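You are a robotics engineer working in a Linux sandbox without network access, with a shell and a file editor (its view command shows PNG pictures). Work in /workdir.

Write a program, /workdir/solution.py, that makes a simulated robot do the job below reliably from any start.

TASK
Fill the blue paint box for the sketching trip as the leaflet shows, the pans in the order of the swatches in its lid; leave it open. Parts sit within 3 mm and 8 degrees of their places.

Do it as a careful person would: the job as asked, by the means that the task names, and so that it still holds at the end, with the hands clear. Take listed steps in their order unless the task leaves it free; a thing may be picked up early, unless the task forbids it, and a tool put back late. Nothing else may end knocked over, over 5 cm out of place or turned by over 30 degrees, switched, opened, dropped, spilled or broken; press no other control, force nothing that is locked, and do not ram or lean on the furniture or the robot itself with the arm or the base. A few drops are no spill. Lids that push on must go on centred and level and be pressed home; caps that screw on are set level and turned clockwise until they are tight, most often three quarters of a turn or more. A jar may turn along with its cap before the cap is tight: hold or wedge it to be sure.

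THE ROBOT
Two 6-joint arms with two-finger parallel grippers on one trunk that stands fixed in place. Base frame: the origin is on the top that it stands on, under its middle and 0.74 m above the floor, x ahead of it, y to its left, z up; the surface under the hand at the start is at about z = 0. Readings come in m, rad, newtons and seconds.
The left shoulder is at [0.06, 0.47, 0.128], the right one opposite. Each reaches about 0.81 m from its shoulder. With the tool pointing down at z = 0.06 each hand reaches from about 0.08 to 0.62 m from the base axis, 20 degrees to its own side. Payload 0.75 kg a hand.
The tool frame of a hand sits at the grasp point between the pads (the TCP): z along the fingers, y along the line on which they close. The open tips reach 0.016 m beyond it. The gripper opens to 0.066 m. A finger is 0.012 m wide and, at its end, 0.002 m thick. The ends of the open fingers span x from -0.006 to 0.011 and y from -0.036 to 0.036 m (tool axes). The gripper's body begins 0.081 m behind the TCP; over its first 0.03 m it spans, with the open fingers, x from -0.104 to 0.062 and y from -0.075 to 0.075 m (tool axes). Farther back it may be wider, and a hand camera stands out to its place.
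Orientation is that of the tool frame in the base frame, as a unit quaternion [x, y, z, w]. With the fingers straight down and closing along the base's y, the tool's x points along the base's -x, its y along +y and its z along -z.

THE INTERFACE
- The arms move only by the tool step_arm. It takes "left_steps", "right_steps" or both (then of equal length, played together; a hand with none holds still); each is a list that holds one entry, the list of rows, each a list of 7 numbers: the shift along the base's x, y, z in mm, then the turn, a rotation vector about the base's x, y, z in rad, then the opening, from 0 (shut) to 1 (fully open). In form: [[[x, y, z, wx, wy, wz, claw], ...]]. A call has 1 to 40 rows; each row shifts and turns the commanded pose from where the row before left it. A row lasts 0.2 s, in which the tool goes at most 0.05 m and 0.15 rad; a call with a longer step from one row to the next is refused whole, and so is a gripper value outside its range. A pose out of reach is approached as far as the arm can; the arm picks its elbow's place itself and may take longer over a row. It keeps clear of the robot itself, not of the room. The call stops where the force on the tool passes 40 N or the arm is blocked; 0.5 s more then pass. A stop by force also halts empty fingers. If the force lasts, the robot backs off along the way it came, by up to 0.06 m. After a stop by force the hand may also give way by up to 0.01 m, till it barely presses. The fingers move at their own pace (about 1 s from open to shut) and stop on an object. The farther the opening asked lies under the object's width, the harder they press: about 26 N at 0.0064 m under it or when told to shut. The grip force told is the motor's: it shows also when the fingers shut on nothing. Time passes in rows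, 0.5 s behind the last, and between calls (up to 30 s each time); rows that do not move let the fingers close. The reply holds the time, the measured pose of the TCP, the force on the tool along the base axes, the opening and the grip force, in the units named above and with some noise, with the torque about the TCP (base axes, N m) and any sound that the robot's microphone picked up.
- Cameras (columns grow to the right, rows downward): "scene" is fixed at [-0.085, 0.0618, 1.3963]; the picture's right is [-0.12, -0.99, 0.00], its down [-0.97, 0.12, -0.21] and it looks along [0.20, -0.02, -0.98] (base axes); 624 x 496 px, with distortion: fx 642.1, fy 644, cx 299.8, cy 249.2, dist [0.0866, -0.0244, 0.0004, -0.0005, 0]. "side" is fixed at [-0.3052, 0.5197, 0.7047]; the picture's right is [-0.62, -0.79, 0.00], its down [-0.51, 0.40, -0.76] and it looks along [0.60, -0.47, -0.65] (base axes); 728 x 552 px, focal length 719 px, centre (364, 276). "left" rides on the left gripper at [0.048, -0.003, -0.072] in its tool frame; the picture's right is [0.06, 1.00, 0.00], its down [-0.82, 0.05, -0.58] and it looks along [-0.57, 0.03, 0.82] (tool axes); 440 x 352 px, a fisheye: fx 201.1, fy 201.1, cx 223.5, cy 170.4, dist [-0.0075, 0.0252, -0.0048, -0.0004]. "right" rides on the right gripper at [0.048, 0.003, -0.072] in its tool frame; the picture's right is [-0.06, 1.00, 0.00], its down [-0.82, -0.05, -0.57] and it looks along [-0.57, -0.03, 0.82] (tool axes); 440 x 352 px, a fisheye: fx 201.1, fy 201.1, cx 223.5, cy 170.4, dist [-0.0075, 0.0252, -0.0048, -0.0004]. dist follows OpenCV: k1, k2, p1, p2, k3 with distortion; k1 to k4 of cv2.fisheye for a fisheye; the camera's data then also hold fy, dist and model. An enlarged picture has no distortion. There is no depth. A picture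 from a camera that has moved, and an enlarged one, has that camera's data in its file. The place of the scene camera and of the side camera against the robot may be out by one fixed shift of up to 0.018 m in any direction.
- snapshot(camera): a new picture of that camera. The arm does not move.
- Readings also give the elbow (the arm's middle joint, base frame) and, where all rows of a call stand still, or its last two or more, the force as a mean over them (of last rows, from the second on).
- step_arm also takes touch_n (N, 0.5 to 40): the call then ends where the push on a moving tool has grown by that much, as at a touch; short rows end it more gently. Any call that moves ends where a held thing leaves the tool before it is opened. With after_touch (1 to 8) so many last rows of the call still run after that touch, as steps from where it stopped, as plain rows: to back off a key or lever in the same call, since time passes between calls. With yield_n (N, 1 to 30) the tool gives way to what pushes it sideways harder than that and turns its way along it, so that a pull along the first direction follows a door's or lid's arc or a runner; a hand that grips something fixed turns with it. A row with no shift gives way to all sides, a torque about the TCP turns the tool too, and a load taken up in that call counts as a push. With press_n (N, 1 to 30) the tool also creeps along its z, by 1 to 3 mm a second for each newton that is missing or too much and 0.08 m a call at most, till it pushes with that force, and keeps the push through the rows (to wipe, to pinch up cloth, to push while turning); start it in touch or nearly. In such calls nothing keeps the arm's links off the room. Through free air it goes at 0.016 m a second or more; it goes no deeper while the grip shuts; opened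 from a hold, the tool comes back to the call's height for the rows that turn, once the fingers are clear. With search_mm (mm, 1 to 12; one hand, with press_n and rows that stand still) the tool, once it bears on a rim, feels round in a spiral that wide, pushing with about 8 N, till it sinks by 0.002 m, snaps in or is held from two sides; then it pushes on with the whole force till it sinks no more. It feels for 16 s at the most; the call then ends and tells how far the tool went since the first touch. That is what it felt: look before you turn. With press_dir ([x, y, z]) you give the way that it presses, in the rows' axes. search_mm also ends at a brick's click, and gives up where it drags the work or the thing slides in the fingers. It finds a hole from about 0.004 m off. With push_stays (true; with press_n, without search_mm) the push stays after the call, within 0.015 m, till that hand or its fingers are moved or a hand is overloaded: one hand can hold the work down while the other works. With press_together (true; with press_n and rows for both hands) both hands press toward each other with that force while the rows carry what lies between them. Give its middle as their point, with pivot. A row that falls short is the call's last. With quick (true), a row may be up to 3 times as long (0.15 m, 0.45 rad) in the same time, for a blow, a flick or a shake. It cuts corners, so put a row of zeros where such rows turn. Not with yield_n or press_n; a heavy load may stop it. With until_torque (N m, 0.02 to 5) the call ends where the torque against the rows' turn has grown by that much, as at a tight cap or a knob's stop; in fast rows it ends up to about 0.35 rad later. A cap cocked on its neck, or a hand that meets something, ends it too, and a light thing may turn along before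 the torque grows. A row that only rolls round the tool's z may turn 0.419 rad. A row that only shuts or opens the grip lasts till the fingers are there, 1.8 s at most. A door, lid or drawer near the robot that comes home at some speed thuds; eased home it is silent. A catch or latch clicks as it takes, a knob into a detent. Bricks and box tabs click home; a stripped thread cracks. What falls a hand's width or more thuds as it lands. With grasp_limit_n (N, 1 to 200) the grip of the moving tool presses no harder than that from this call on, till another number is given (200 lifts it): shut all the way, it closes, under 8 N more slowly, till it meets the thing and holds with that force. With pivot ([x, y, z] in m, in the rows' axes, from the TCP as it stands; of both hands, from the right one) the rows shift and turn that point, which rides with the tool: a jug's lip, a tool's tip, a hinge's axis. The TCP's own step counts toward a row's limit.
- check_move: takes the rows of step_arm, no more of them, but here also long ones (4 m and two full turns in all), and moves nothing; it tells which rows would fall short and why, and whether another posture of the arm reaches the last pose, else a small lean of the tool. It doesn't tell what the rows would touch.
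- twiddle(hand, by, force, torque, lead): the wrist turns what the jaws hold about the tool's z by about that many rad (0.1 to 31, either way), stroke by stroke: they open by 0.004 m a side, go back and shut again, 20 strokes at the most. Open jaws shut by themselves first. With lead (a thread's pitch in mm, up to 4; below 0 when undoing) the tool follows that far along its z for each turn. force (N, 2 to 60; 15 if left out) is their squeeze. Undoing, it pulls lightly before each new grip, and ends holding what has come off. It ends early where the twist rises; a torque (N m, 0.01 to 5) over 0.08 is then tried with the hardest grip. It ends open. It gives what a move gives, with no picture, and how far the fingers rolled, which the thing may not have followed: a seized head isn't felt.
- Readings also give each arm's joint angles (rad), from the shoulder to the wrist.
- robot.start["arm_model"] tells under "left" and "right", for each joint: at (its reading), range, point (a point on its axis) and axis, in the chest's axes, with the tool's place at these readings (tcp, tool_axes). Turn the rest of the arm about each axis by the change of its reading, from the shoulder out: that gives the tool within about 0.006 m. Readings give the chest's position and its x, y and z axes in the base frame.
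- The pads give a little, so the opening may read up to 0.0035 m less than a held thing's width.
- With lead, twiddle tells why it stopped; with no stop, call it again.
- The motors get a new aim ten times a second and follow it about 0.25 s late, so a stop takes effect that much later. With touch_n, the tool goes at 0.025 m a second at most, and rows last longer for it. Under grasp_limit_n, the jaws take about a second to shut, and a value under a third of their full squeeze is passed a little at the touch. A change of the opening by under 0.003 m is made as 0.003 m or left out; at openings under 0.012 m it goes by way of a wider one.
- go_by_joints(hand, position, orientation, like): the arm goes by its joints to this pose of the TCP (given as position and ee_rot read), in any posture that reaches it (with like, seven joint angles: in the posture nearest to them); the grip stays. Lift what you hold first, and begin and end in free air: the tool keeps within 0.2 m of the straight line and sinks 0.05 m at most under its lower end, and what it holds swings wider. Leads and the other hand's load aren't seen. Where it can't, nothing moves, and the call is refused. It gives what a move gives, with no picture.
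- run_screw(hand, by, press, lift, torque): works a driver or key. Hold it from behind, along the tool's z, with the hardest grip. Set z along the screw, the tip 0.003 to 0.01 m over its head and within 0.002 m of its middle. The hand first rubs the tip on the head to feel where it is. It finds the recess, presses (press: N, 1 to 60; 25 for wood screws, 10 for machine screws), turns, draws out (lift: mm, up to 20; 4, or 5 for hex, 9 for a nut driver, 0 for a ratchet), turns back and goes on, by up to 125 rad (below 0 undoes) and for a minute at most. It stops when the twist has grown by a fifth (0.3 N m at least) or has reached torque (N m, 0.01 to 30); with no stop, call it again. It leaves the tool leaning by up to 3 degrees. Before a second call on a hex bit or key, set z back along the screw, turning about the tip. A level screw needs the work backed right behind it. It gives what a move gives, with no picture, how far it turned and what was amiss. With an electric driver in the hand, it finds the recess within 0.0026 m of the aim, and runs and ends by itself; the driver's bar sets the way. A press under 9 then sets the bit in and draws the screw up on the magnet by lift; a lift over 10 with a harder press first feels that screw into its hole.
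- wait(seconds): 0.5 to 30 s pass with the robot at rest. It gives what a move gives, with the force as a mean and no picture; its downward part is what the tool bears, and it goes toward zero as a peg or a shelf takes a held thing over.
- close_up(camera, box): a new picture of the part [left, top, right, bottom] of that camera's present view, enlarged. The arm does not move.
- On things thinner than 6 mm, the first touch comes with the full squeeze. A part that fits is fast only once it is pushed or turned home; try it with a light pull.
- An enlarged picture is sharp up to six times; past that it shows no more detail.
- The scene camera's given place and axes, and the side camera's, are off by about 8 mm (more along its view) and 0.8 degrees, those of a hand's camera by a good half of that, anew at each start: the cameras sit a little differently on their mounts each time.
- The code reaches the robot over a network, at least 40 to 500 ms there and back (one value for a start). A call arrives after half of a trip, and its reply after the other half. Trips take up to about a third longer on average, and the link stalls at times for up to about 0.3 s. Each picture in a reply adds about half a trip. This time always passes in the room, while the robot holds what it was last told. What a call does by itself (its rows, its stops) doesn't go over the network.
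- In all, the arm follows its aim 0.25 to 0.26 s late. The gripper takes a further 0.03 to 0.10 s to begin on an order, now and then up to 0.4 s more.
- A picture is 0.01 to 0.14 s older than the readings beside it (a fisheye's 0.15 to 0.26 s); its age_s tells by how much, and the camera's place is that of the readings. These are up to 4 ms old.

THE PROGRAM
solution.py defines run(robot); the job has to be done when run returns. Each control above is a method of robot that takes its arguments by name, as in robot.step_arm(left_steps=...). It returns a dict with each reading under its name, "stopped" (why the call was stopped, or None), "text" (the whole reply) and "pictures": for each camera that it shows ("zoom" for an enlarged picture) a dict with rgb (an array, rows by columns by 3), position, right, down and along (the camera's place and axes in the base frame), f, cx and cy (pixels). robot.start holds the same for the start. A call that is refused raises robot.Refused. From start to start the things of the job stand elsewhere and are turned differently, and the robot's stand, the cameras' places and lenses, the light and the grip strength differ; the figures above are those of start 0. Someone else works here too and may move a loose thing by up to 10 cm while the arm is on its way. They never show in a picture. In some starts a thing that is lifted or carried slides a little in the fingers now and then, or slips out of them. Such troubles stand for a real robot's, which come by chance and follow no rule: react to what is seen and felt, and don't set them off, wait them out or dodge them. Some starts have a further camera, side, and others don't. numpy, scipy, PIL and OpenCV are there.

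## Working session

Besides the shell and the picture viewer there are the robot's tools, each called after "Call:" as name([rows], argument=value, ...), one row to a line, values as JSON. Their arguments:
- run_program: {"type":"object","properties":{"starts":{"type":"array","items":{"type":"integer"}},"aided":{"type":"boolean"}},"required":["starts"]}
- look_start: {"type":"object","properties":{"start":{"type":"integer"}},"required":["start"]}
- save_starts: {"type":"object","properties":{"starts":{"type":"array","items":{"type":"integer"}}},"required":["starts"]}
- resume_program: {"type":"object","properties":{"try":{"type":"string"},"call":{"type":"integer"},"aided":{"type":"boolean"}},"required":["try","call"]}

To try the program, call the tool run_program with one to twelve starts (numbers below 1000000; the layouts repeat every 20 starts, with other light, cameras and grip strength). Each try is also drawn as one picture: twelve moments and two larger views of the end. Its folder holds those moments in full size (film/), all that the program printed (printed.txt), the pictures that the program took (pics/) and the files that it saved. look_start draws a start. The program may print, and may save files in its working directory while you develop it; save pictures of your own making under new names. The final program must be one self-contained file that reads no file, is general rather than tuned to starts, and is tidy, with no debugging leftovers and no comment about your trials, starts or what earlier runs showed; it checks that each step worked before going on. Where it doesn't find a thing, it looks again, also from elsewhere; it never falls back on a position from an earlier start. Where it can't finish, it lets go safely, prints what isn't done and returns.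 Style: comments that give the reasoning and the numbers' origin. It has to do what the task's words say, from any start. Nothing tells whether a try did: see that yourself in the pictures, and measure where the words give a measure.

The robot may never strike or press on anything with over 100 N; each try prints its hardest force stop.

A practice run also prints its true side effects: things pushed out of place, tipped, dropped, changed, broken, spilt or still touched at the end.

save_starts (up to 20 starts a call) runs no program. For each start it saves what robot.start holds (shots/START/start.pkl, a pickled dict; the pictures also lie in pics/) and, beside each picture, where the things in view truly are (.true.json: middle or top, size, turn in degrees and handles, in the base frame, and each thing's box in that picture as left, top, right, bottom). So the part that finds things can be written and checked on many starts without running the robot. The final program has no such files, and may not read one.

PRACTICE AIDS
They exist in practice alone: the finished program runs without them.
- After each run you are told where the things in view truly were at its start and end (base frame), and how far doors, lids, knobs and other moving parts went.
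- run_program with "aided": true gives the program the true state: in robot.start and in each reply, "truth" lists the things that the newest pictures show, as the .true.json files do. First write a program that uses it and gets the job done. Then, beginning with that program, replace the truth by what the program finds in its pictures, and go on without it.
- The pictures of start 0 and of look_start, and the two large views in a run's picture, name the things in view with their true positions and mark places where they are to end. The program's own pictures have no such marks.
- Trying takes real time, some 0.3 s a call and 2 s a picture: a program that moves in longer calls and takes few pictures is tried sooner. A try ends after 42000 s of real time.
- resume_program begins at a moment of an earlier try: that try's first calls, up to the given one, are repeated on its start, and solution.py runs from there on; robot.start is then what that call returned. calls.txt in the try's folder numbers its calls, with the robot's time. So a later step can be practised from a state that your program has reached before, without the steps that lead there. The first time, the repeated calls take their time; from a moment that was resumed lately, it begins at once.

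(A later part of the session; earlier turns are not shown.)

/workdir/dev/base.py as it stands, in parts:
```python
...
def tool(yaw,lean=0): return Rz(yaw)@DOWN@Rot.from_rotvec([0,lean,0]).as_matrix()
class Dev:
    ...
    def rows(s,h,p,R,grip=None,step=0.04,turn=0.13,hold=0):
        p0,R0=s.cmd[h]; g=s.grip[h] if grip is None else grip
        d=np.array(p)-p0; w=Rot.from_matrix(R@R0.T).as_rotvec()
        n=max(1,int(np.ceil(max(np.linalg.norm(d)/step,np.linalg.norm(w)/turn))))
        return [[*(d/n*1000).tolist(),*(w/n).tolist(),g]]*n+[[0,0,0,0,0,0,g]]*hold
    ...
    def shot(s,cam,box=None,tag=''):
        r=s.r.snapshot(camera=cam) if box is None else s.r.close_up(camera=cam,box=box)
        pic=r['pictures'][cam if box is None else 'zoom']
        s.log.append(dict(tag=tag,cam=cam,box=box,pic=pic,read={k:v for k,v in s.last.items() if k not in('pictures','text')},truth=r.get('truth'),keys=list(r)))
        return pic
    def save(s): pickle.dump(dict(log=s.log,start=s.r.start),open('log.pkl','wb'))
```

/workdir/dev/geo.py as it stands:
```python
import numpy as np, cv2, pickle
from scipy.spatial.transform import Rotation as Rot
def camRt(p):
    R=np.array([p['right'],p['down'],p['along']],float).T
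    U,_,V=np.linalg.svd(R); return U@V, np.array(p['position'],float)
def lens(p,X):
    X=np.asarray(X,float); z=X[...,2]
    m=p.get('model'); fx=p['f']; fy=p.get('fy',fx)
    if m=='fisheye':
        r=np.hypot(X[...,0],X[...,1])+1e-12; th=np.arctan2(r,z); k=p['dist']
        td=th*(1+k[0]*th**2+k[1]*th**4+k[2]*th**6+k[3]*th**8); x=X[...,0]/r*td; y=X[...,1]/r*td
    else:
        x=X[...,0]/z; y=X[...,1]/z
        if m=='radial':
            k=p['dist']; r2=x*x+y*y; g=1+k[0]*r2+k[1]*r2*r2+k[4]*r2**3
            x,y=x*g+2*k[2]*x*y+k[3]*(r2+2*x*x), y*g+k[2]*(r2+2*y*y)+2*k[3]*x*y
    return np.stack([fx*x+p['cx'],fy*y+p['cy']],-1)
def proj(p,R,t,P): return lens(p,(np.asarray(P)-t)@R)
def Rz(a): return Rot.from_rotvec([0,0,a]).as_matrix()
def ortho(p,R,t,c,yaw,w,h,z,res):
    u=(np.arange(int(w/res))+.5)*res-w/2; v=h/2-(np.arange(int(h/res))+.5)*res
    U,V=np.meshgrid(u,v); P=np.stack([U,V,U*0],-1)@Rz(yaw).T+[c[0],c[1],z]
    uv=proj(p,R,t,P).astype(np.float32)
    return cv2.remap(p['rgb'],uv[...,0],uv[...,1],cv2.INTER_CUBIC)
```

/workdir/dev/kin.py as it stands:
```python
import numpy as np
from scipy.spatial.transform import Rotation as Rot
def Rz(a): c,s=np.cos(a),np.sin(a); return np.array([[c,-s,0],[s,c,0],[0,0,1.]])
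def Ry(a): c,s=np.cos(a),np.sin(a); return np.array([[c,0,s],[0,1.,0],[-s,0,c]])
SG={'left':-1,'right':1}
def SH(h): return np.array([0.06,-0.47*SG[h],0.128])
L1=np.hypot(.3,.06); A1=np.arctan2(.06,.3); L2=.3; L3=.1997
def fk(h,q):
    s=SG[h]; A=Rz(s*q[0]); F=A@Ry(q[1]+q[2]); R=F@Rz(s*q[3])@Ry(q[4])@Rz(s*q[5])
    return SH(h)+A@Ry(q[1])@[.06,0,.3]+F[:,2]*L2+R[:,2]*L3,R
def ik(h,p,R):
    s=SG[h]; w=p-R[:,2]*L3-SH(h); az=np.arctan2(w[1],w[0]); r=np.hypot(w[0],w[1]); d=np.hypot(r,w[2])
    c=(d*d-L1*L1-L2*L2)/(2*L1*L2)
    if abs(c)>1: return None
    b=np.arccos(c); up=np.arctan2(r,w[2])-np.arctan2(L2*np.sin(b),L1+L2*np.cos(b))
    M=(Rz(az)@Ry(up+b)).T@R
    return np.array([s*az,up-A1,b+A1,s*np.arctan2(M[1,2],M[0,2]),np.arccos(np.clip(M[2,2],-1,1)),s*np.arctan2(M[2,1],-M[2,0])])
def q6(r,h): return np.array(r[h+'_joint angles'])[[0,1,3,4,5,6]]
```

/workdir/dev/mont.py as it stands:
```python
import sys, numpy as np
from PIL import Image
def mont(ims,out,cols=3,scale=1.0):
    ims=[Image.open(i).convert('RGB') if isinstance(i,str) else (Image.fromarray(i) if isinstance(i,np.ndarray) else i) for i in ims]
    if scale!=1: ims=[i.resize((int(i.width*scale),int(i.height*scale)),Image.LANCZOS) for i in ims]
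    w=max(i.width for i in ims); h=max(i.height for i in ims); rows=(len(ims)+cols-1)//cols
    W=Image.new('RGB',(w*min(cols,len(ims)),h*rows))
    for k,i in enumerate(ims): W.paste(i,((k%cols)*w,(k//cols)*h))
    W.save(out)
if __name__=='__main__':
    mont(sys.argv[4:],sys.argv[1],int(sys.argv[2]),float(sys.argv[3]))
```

```bash
cd /workdir && cat runs/007_start0/printed.txt | tr -s ' ' | cut -c1-130
```

```text
zero [0. 0. 0.] [0.4 3.1 1.4] [-7.9 -5.2 6.4 11.5 5. -9.6] [-0.1, -1.4, 4.3] 9.1
zero [0. 0. 0.] [0.4 3.1 1.4] [-7.9 -5.2 6.4 11.5 5. -9.6] [1.7, -0.8, 4.9] 10.5
zero [0. 0. 0.] [0.4 3.1 1.4] [-7.9 -5.2 6.4 11.5 5. -9.6] [0.8, -1.3, 4.1] 11.9
zero [0. 0. 0.] [0.4 3.1 1.4] [-7.9 -5.2 6.4 11.5 5. -9.6] [0.2, -1.2, 4.0] 13.4
wait [0. 0. 0.] [0.4 3.1 1.3] [-7.9 -5.2 6.4 11.5 5. -9.6] [1.3, -0.7, 4.5] 17.2
wait [0. 0. 0.] [0.4 3.1 1.3] [-7.9 -5.2 6.4 11.5 5. -9.6] [0.7, -1.4, 3.6] 21.1
tiny [0. 0. 0.] [0.4 3.1 1.3] [-7.9 -5.2 6.4 11.5 4. -9.6] [0.9, -0.9, 4.2] 22.1
tiny [0. 0. 0.] [0.4 3.1 1.3] [-7.9 -5.2 6.4 11.5 4. -9.6] [1.6, -0.4, 4.8] 23.1
tiny [0. 0. 0.] [0.4 3.1 1.3] [-7.9 -5.2 6.4 11.5 4. -9.6] [1.6, -1.1, 5.3] 24.2
tiny [0. 0. 0.] [0.4 3.1 1.3] [-7.9 -5.2 6.4 11.5 4. -9.6] [0.1, -1.6, 4.6] 25.3
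tiny [0. 0. 0.] [0.4 3.1 1.3] [-7.9 -5.2 6.4 11.5 4. -9.6] [0.7, -0.7, 5.5] 26.4
tiny [0. 0. 0.] [0.4 3.1 1.3] [-7.9 -5.2 6.4 11.5 4. -9.6] [1.3, -0.9, 3.8] 27.4
tiny [0. 0. 0.] [0.4 3.1 1.3] [-7.9 -5.2 6.4 11.5 4. -9.6] [1.5, -1.9, 4.9] 28.4
tiny [0. 0. 0.] [0.4 3.1 1.3] [-7.9 -5.2 6.4 11.5 4. -9.6] [1.7, -1.9, 5.4] 29.5
x.2 [0.2 0. 0. ] [0.4 3.1 0. ] [-7.9 -4.2 6.4 11.5 4. -9.6] [-2.2, 4.1, 3.4] 30.6
x.2 [0.4 0. 0. ] [ 0.4 3.1 -0.1] [-7.9 -4.2 6.4 11.5 4. -9.6] [-2.3, 3.3, 3.1] 31.6
x.2 [0.6 0. 0. ] [ 0.4 3.1 -0.1] [-7.9 -4.2 6.4 11.5 4. -9.6] [-2.9, 4.0, 2.3] 32.6
x.2 [0.8 0. 0. ] [ 0.4 3.1 -0.1] [-7.9 -4.2 6.4 11.5 4. -9.6] [-2.6, 3.7, 3.2] 33.7
x.2 [1. 0. 0.] [ 0.1 3.3 -0.9] [ -7.9 -2.2 6.4 11.5 4. -11.6] [-4.7, 5.4, 0.7] 34.8
x.2 [1.2 0. 0. ] [ 0.1 3.3 -0.9] [ -7.9 -0.2 6.4 11.5 4. -11.6] [-4.0, 5.5, 1.7] 35.8
x.2 [1.4 0. 0. ] [ 0.1 3.3 -0.9] [ -7.9 -0.2 6.4 11.5 4. -11.6] [-4.1, 6.5, 1.1] 36.9
x.2 [1.6 0. 0. ] [ 0.1 3.3 -0.9] [ -7.9 -0.2 6.4 11.5 4. -11.6] [-3.0, 6.3, 1.8] 37.9
x.2 [1.8 0. 0. ] [ 0.1 3.4 -2. ] [ -7.9 -0.2 6.4 11.5 4. -11.6] [-6.2, 9.4, 1.1] 39.0
x.2 [2. 0. 0.] [ 0.1 3.4 -2. ] [ -7.9 -0.2 6.4 11.5 4. -11.6] [-6.2, 9.7, 0.2] 40.0
x.2 [2.2 0. 0. ] [ 0.1 3.4 -2. ] [ -7.9 -0.2 6.4 11.5 4. -11.6] [-6.9, 8.8, 0.8] 41.0
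x.2 [2.4 0. 0. ] [ 0.1 3.4 -2. ] [ -7.9 -0.2 6.4 11.5 4. -11.6] [-6.9, 8.6, 0.4] 42.1
x.2 [2.6 0. 0. ] [ 0.1 3.6 -2.9] [ -7.9 1.8 6.4 11.5 5. -13.6] [-9.0, 11.9, -0.9] 43.1
x.2 [2.8 0. 0. ] [ 0.1 3.6 -2.9] [ -7.9 2.8 6.4 11.5 5. -13.6] [-7.7, 11.9, 0.0] 44.2
x.2 [3. 0. 0.] [ 0.1 3.6 -2.9] [ -7.9 2.8 6.4 11.5 5. -13.6] [-7.3, 12.1, -2.1] 45.2
x.2 [3.2 0. 0. ] [ 0.1 3.6 -2.9] [ -7.9 2.8 6.4 11.5 5. -13.6] [-8.5, 10.5, -2.0] 46.3
x.2 [3.4 0. 0. ] [ 0.1 3.6 -2.9] [ -7.9 2.8 6.4 11.5 5. -13.6] [-8.2, 12.3, -0.9] 47.4
x.2 [3.6 0. 0. ] [ 0.1 3.6 -2.9] [ -7.9 2.8 6.4 11.5 5. -13.6] [-8.1, 12.2, -1.4] 48.4
x.2 [3.8 0. 0. ] [ 0.4 3. -3.7] [ -7.9 4.8 4.4 13.5 5. -14.6] [-8.5, 11.4, -0.6] 49.5
x.2 [4. 0. 0.] [ 0.4 3. -3.7] [ -7.9 4.8 4.4 13.5 5. -14.6] [-7.8, 12.1, -0.4] 50.6
x.2 [4.2 0. 0. ] [ 0.4 3. -3.7] [ -7.9 4.8 4.4 13.5 5. -14.6] [-8.2, 10.9, -0.7] 51.6
x.2 [4.4 0. 0. ] [ 0.7 3.4 -3.7] [ -9.9 4.8 4.4 13.5 5. -16.6] [-6.5, 10.2, -1.1] 52.7
x.2 [4.6 0. 0. ] [ 0.7 3.4 -3.7] [ -9.9 4.8 4.4 13.5 5. -16.6] [-6.4, 10.6, -0.4] 53.7
x.2 [4.8 0. 0. ] [ 0.9 3.1 -2.8] [ -9.9 4.8 1.4 13.5 7. -16.6] [-9.1, 12.1, -1.0] 54.8
z-.5 [ 4.8 0. -0.5] [ 0.9 3. -3.8] [ -9.9 6.8 1.4 13.5 7. -16.6] [-7.9, 11.1, -0.8] 55.9
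z-.5 [ 4.8 0. -1. ] [ 0.9 3. -3.9] [ -9.9 8.8 1.4 13.5 7. -16.6] [-8.2, 10.9, 0.3] 56.9
z-.5 [ 4.8 0. -1.5] [ 0.9 3. -3.9] [ -9.9 8.8 1.4 13.5 7. -16.6] [-8.4, 11.2, 0.2] 58.0
z-.5 [ 4.8 0. -2. ] [ 0.7 3.3 -4.8] [ -9.9 8.8 1.4 13.5 7. -16.6] [-7.2, 9.7, 0.5] 59.0
z-.5 [ 4.8 0. -2.5] [ 0.8 3.2 -5. ] [ -9.9 9.8 1.4 13.5 7. -16.6] [-6.7, 7.9, 1.2] 60.1
z-.5 [ 4.8 0. -3. ] [ 0.8 3.2 -5. ] [ -9.9 9.8 1.4 13.5 7. -16.6] [-5.7, 8.9, 1.7] 61.1
z-.5 [ 4.8 0. -3.5] [ 1.8 2.6 -4.6] [ -9.9 9.8 1.4 13.5 2. -18.6] [-2.4, 3.5, 3.4] 62.2
z-.5 [ 4.8 0. -4. ] [ 1.5 2.4 -5.3] [ -9.9 9.8 1.4 13.5 0. -18.6] [-3.5, 3.3, 3.2] 63.2
z-.5 [ 4.8 0. -4.5] [ 1.5 2.4 -5.3] [ -9.9 9.8 1.4 13.5 0. -18.6] [-1.3, 3.3, 3.7] 64.3
z-.5 [ 4.8 0. -5. ] [ 1.8 2.2 -5.9] [ -9.9 11.8 1.4 13.5 0. -18.6] [-2.7, 4.1, 2.3] 65.4
z-.5 [ 4.8 0. -5.5] [ 1.9 2. -6.3] [ -9.9 13.8 1.4 13.5 -2. -18.6] [-2.2, 2.9, 3.2] 66.4
z-.5 [ 4.8 0. -6. ] [ 2.3 1.8 -6.2] [ -9.9 13.8 1.4 13.5 -3. -20.6] [-0.1, -1.0, 3.8] 67.5
z-.5 [ 4.8 0. -6.5] [ 2.2 1.6 -6.3] [ -9.9 13.8 1.4 13.5 -5. -20.6] [0.7, -2.6, 4.4] 68.5
z-.5 [ 4.8 0. -7. ] [ 2.3 1.5 -6.5] [ -9.9 13.8 1.4 13.5 -7. -20.6] [0.0, -1.6, 5.7] 69.6
z-.5 [ 4.8 0. -7.5] [ 2.3 1.5 -6.5] [ -9.9 13.8 1.4 13.5 -7. -20.6] [0.8, -2.5, 4.8] 70.7
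z-.5 [ 4.8 0. -8. ] [ 2.5 1.3 -7.6] [ -9.9 15.8 2.4 13.5 -9. -20.6] [1.0, -1.3, 5.2] 71.7
z-.5 [ 4.8 0. -8.5] [ 2.5 1.3 -7.6] [ -9.9 15.8 2.4 15.5 -9. -20.6] [0.9, -1.2, 4.5] 72.8
z-.5 [ 4.8 0. -9. ] [ 2.9 1.3 -8.7] [ -9.9 16.8 2.4 15.5 -12. -20.6] [-0.2, -2.0, 3.9] 73.8
z-.5 [ 4.8 0. -9.5] [ 2.9 1.3 -8.7] [ -9.9 16.8 2.4 15.5 -12. -20.6] [0.8, -1.1, 5.3] 74.9
z-.5 [ 4.8 0. -10. ] [ 2.9 1.3 -8.7] [ -9.9 16.8 2.4 15.5 -12. -20.6] [0.8, -0.4, 4.4] 75.9
z-.5 [ 4.8 0. -10.5] [ 2.7 0.9 -9.3] [ -9.9 18.8 2.4 15.5 -14. -20.6] [0.3, -1.0, 4.5] 77.0
z-.5 [ 4.8 0. -11. ] [ 2.1 2.1 -11.9] [ -9.9 18.8 11.4 15.5 -19. -20.6] [1.4, -2.3, 3.1] 78.0
z-.5 [ 4.8 0. -11.5] [ 2.1 2.1 -11.9] [ -9.9 18.8 11.4 15.5 -19. -20.6] [-0.5, -0.6, 3.9] 79.1
z-.5 [ 4.8 0. -12. ] [ 2.2 2. -12.1] [ -9.9 18.8 11.4 15.5 -21. -21.6] [1.0, -1.7, 4.6] 80.2
z-2 [ 4.8 0. -14. ] [ 2.6 1.6 -13.5] [ -9.9 20.8 11.4 15.5 -24. -21.6] [-0.5, -0.1, 4.4] 81.2
z-2 [ 4.8 0. -16. ] [ 2.6 1.5 -15.2] [ -9.9 22.8 15.4 15.5 -31. -23.6] [0.0, -1.4, 5.3] 82.3
z-2 [ 4.8 0. -18. ] [ 2.8 1.2 -16.9] [ -9.9 25.8 15.4 17.5 -35. -23.6] [1.0, -1.3, 4.5] 83.3
z-2 [ 4.8 0. -20. ] [ 2.6 1.5 -18.6] [ -9.9 25.8 20.4 17.5 -40. -23.6] [0.5, -0.8, 3.0] 84.4
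z-2 [ 4.8 0. -22. ] [ 2.8 1.2 -20.7] [-11.9 30.8 22.4 17.5 -45. -25.6] [1.0, -0.9, 4.6] 85.4
z-2 [ 4.8 0. -24. ] [ 3.1 0.7 -22.5] [-11.9 34.8 22.4 17.5 -49. -25.6] [0.0, -1.4, 5.3] 86.5
z-2 [ 4.8 0. -26. ] [ 2.6 1.7 -25. ] [-11.9 34.8 29.4 18.5 -56. -26.6] [-0.5, -0.5, 3.8] 87.5
z-2 [ 4.8 0. -28. ] [ 2.7 1.4 -26.7] [-11.9 35.8 30.4 18.5 -61. -28.6] [0.0, -1.3, 5.3] 88.6
z-2n5 [ 4.8 0. -30. ] [ 2.8 1.3 -28.5] [-11.9 39.8 32.4 18.5 -65. -28.6] [0.3, -2.1, 4.4] 90.4
z-2n5 [ 4.8 0. -32. ] [ 2.6 1.7 -31.4] [-11.9 42.8 36.4 20.5 -72. -30.6] [0.7, -1.4, 5.1] 92.3
z-2n5 [ 4.8 0. -34. ] [ 2.6 1.4 -33.3] [-11.9 46.8 39.4 20.5 -77. -30.6] [1.1, -1.2, 4.5] 94.1
z-2n5 [ 4.8 0. -36. ] [ 2.8 1.4 -34.2] [-11.9 46.8 39.4 20.5 -80. -32.6] [0.5, -2.1, 4.6] 96.0
z-2n5 [ 4.8 0. -38. ] [ 3.9 1.7 -36.4] [-12.9 49.8 43.4 20.5 -87. -32.6] [1.6, -2.5, 4.6] 97.8
up [ 4.8 0. -18. ] [ 2.3 6.2 -33.3] [-16.9 49.8 29.4 20.5 -42. -28.6] [-0.3, 1.5, -5.3] 98.9
dn [ 4.8 0. -38. ] [ 5.3 3. -36.7] [-16.9 49.8 43.4 20.5 -85. -32.6] [0.3, -1.0, 4.0] 100.0
up [ 4.8 0. -18. ] [ 2.3 5.6 -32.6] [-16.9 49.8 27.4 20.5 -40. -28.6] [-0.7, 0.8, -5.6] 101.0
dn [ 4.8 0. -38. ] [ 4.7 3.4 -36.8] [-16.9 49.8 43.4 20.5 -82. -30.6] [2.3, -3.6, 7.4] 102.1
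up [ 4.8 0. -18. ] [ 1.7 6.7 -34.2] [-16.9 49.8 30.4 20.5 -42. -28.6] [0.1, -0.1, -6.0] 103.2
dn [ 4.8 0. -38. ] [ 5.3 2.8 -36.3] [-16.9 51.8 41.4 20.5 -84. -32.6] [1.6, -0.3, 4.4] 104.2
up [ 4.8 0. -18. ] [ 1.7 6.4 -34.1] [-14.9 49.8 30.4 20.5 -44. -26.6] [0.0, 1.0, -5.3] 105.3
dn10 [ 4.8 0. -38. ] [ 4.8 3. -36.6] [-14.9 51.8 41.4 20.5 -84. -28.6] [2.8, -3.0, 7.9] 108.2
up [ 4.8 0. -18. ] [ 1.8 6. -33.9] [-14.9 49.8 29.4 20.5 -42. -28.6] [0.5, 0.8, -6.3] 109.2
dn10 [ 4.8 0. -38. ] [ 4.7 2.7 -36.9] [-14.9 51.8 41.4 20.5 -84. -30.6] [4.6, -2.9, 7.6] 112.1
up [ 4.8 0. -18. ] [ 1.7 6.9 -35. ] [-14.9 49.8 34.4 20.5 -44. -28.6] [1.2, -1.4, -6.7] 113.1
dn10 [ 4.8 0. -38. ] [ 5.2 2.6 -36.7] [-16.9 51.8 41.4 20.5 -85. -33.6] [1.1, -1.3, 5.2] 115.9
```

```bash
cd /workdir/dev && cat > a7.py <<'EOF'
from boxfit0 import *
from kin import *
from scipy.optimize import minimize
np.set_printoptions(precision=2,suppress=True,linewidth=170)
T=pickle.load(open('../runs/006_start0/T.pkl','rb')); h='left'
s=pickle.load(open('../shots/0/start.pkl','rb')); R0=Rot.from_quat(s['left_ee_rot']).as_matrix()
C=[fk(h,t[1]) for t in T]; m=np.array([t[2] for t in T])
Rc=Rot.from_matrix(np.array([c[1] for c in C]))
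def rnd(R,mode):
    if mode=='none': return R
    if mode=='rotvec2': return Rot.from_rotvec(np.round(R.as_rotvec(),2))
    if mode=='quat3': return Rot.from_quat(np.round(R.as_quat(),3))
    if mode=='euler2': return Rot.from_euler('xyz',np.round(R.as_euler('xyz'),2))
    if mode=='mat2': return Rot.from_matrix(np.round(R.as_matrix(),2))
def score(mode,w):
    R=rnd(Rc*Rot.from_rotvec(w),mode).as_matrix(); c=np.array([ik(h,cc[0],r) for cc,r in zip(C,R)]); out=[]
    for j in(3,4,5):
        best=9
        for d in(.001,.002,.003,.004):
            q=c[0,j]; Q=[]
            for x in c[:,j]: q=min(max(q,x-d),x+d); Q.append(q)
            best=min(best,np.std(np.array(Q)-m[:,j]))
        out.append(best*1e3)
    return np.array(out)
print('none',score('none',np.zeros(3)))
rs=np.random.RandomState(0)
w0=Rot.from_matrix(R0.T@np.diag([-1.,1,-1])).as_rotvec(); print(w0*1e3)
for mode in('rotvec2','quat3','euler2','mat2'):
    W=[np.zeros(3),w0]+[rs.uniform(-.006,.006,3) for i in range(250)]
    S=[score(mode,w) for w in W]; k=np.argmin([x.sum() for x in S]); print(mode,S[0],S[1],S[k],W[k]*1e3)
EOF
time python3 a7.py
```

```text
none [2.43 3.18 2.37]
[  8. -10.  -2.]
rotvec2 [2.57 4.32 2.77] [2.6  3.91 2.96] [1.91 3.88 2.64] [5.72 1.26 2.87]
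quat3 [2.08 3.03 2.31] [2.21 3.15 2.37] [2.05 3.   2.26] [ 3.11 -5.8   5.6 ]
euler2 [2.83 3.78 3.13] [2.32 3.93 3.36] [2.44 3.67 2.98] [ 0.15 -0.5   0.59]
mat2 [2.63 3.59 2.58] [2.47 3.84 2.7 ] [2.63 3.59 2.58] [0. 0. 0.]
real	0m9.686s
user	0m9.696s
sys	0m0.084s
```

```bash
cd /workdir/dev
cat > a8.py <<'EOF'
from geo import *
from mont import mont
np.set_printoptions(precision=1,suppress=True,linewidth=170)
ims=[]
for i in range(20):
    s=pickle.load(open(f'../shots/{i}/start.pkl','rb')); o=[]
    for h in('left','right'):
        R=Rot.from_quat(s[h+'_ee_rot']).as_matrix(); Rc,tc=camRt(s['pictures'][h])
        o.append(np.r_[R.T@(tc-s[h+'_position'])*1e3,np.degrees(Rot.from_matrix(R.T@Rc).as_rotvec())])
    if i<8: print(i,*o)
    ims.append(s['pictures']['left']['rgb'][90:200,120:340])
mont(ims,'m.png',5,1.2)
EOF
python3 a8.py
```

```text
0 [ 47.6  -3.  -71.4 -28.2 -26.3  83.8] [ 46.8   3.2 -70.7 -26.8 -28.5  90.3]
1 [ 47.6  -2.9 -71.5 -28.  -26.5  83.6] [ 46.7   2.9 -70.4 -26.8 -28.6  90.2]
2 [ 47.4  -2.7 -71.2 -28.1 -26.4  83.6] [ 46.9   2.9 -70.6 -26.8 -28.5  90.2]
3 [ 47.6  -2.7 -71.4 -28.1 -26.4  83.6] [ 46.6   2.7 -70.6 -26.9 -28.4  90.2]
4 [ 47.3  -2.6 -71.5 -28.2 -26.4  83.5] [ 46.5   2.9 -70.6 -26.9 -28.6  90.1]
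5 [ 47.5  -2.7 -71.5 -28.2 -26.4  83.7] [ 46.5   3.1 -70.5 -26.9 -28.5  90.4]
6 [ 47.7  -2.7 -71.4 -28.2 -26.4  83.6] [ 46.5   3.1 -70.1 -27.  -28.5  90.3]
7 [ 47.8  -2.6 -71.3 -28.1 -26.5  83.7] [ 46.4   2.9 -70.9 -26.9 -28.5  90.2]
```

View /workdir/dev/m.png

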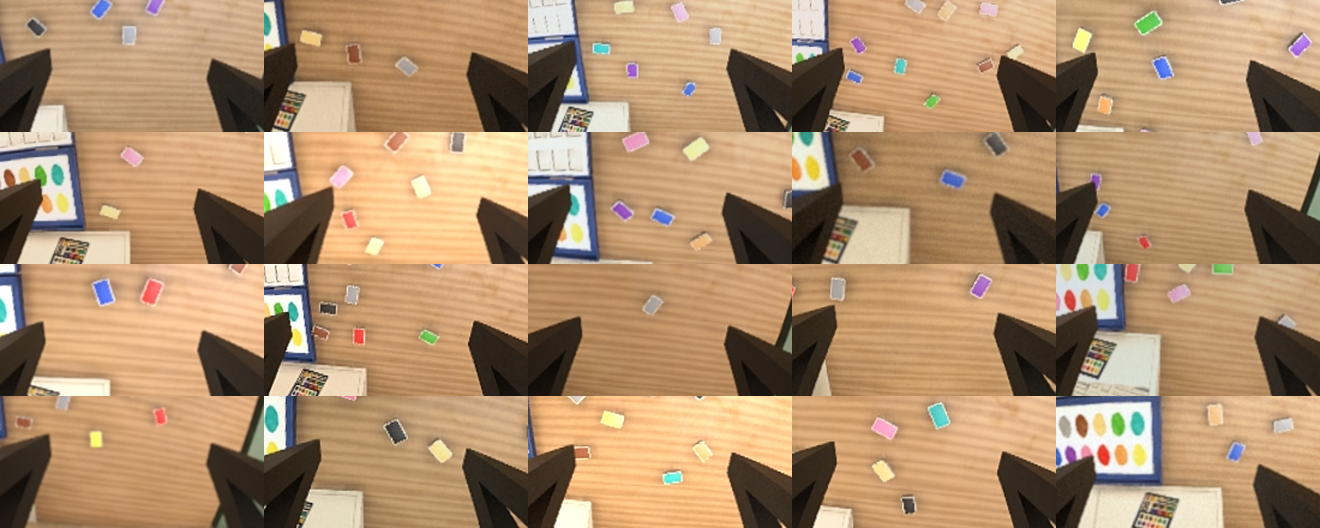

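```bash
cd /workdir && cat dev/base.py dev/kin.py > solution.py; cat >> solution.py <<'EOF'
def run(robot):
    d=Dev(robot); M=[]
    box=[t for t in robot.start['truth'] if 'box' in t['name']] if isinstance(robot.start['truth'],list) else [t for t in robot.start['truth']['things'] if 'box' in t['name']]
    c=np.array(box[0]['centre']); c[2]=0
    def go(h,p,R,**k):
        p0,R0=d.cmd[h]; qa=ik(h,p0,R0); qb=ik(h,np.array(p),R)
        if qb is None or qb[2]<0.45: print('skip',h,p); return False
        n=int(max(np.linalg.norm(p-p0)/.04,abs(qb-qa).max()/.08,1))+1; rows=[]
        for s in np.arange(1,n+1)/n:
            p1=d.cmd[h][0]+(np.array(p)-d.cmd[h][0])*s; R1=fk(h,qa+(qb-qa)*s)[1]
            rows.append([*((p1-p0)*1e3).tolist(),*Rot.from_matrix(R1@R0.T).as_rotvec().tolist(),1]); p0,R0=p1,R1
        rows+=[[0,0,0,0,0,0,1]]*2
        for i in range(0,len(rows),40): d.last=robot.step_arm(**{h+'_steps':[rows[i:i+40]]})
        d.cmd[h]=(np.array(p),R); M.append((h,qa,qb,q6(d.last,h),d.last[h+'_position'],d.last['stopped']))
        if d.last['stopped']: print(h,p,d.last['stopped'])
        return True
    park={'left':np.array([.24,.5,.28]),'right':np.array([.24,-.5,.28])}
    for h in park: go(h,park[h],tool(0))
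    p=d.shot('scene',tag='scene')
    Rc=np.array([p['right'],p['down'],p['along']]).T
    def tile(x,y,hx,hy,tag):
        X=(np.array([[x+a*hx,y+b*hy,0] for a in(-1,1) for b in(-1,1)])-p['position'])@Rc
        uv=X[:,:2]/X[:,2:]*p['f']+[p['cx'],p['cy']]; lo=np.maximum(uv.min(0),0); hi=np.minimum(uv.max(0),[624,496])
        if (hi-lo).min()>20: d.shot('scene',[*lo.tolist(),*hi.tolist()],tag=tag)
    tile(c[0]+.075,c[1],.17,.13,'box')
    for x in(.11,.43):
        for y in(-.35,0,.35): tile(x,y,.17,.185,'tile')
    for h in('left','right'):
        s=-SG[h]
        for k,(dx,dy,z,yaw,lean) in enumerate([(.06,.10,.14,0,0),(0,.04,.09,-1.57,-.25),(0,.07,.09,1.57,.2),(.0,.09,.06,-1.57,0),(.02,.10,.12,-.5,.4),(-.10,.16,.12,-.7,-.1),(0,.22,.12,-1.57,-.15),(.10,.20,.12,-2.2,0)]):
            pp=c+[dx,s*dy,z]; pp[0]=max(pp[0],.17)
            if k==0: go(h,pp+[0,0,.08],tool(0))
            if not go(h,pp,tool(s*yaw,lean)): continue
            d.shot(h,tag='v'); d.shot(h,[100,20,340,220],tag='z')
            if k in(3,6): d.shot(h,[140,90,310,210],tag='f')
        go(h,park[h],tool(0))
    pickle.dump(M,open('M.pkl','wb'))
    d.save()
EOF
```

```text
(no output)
```

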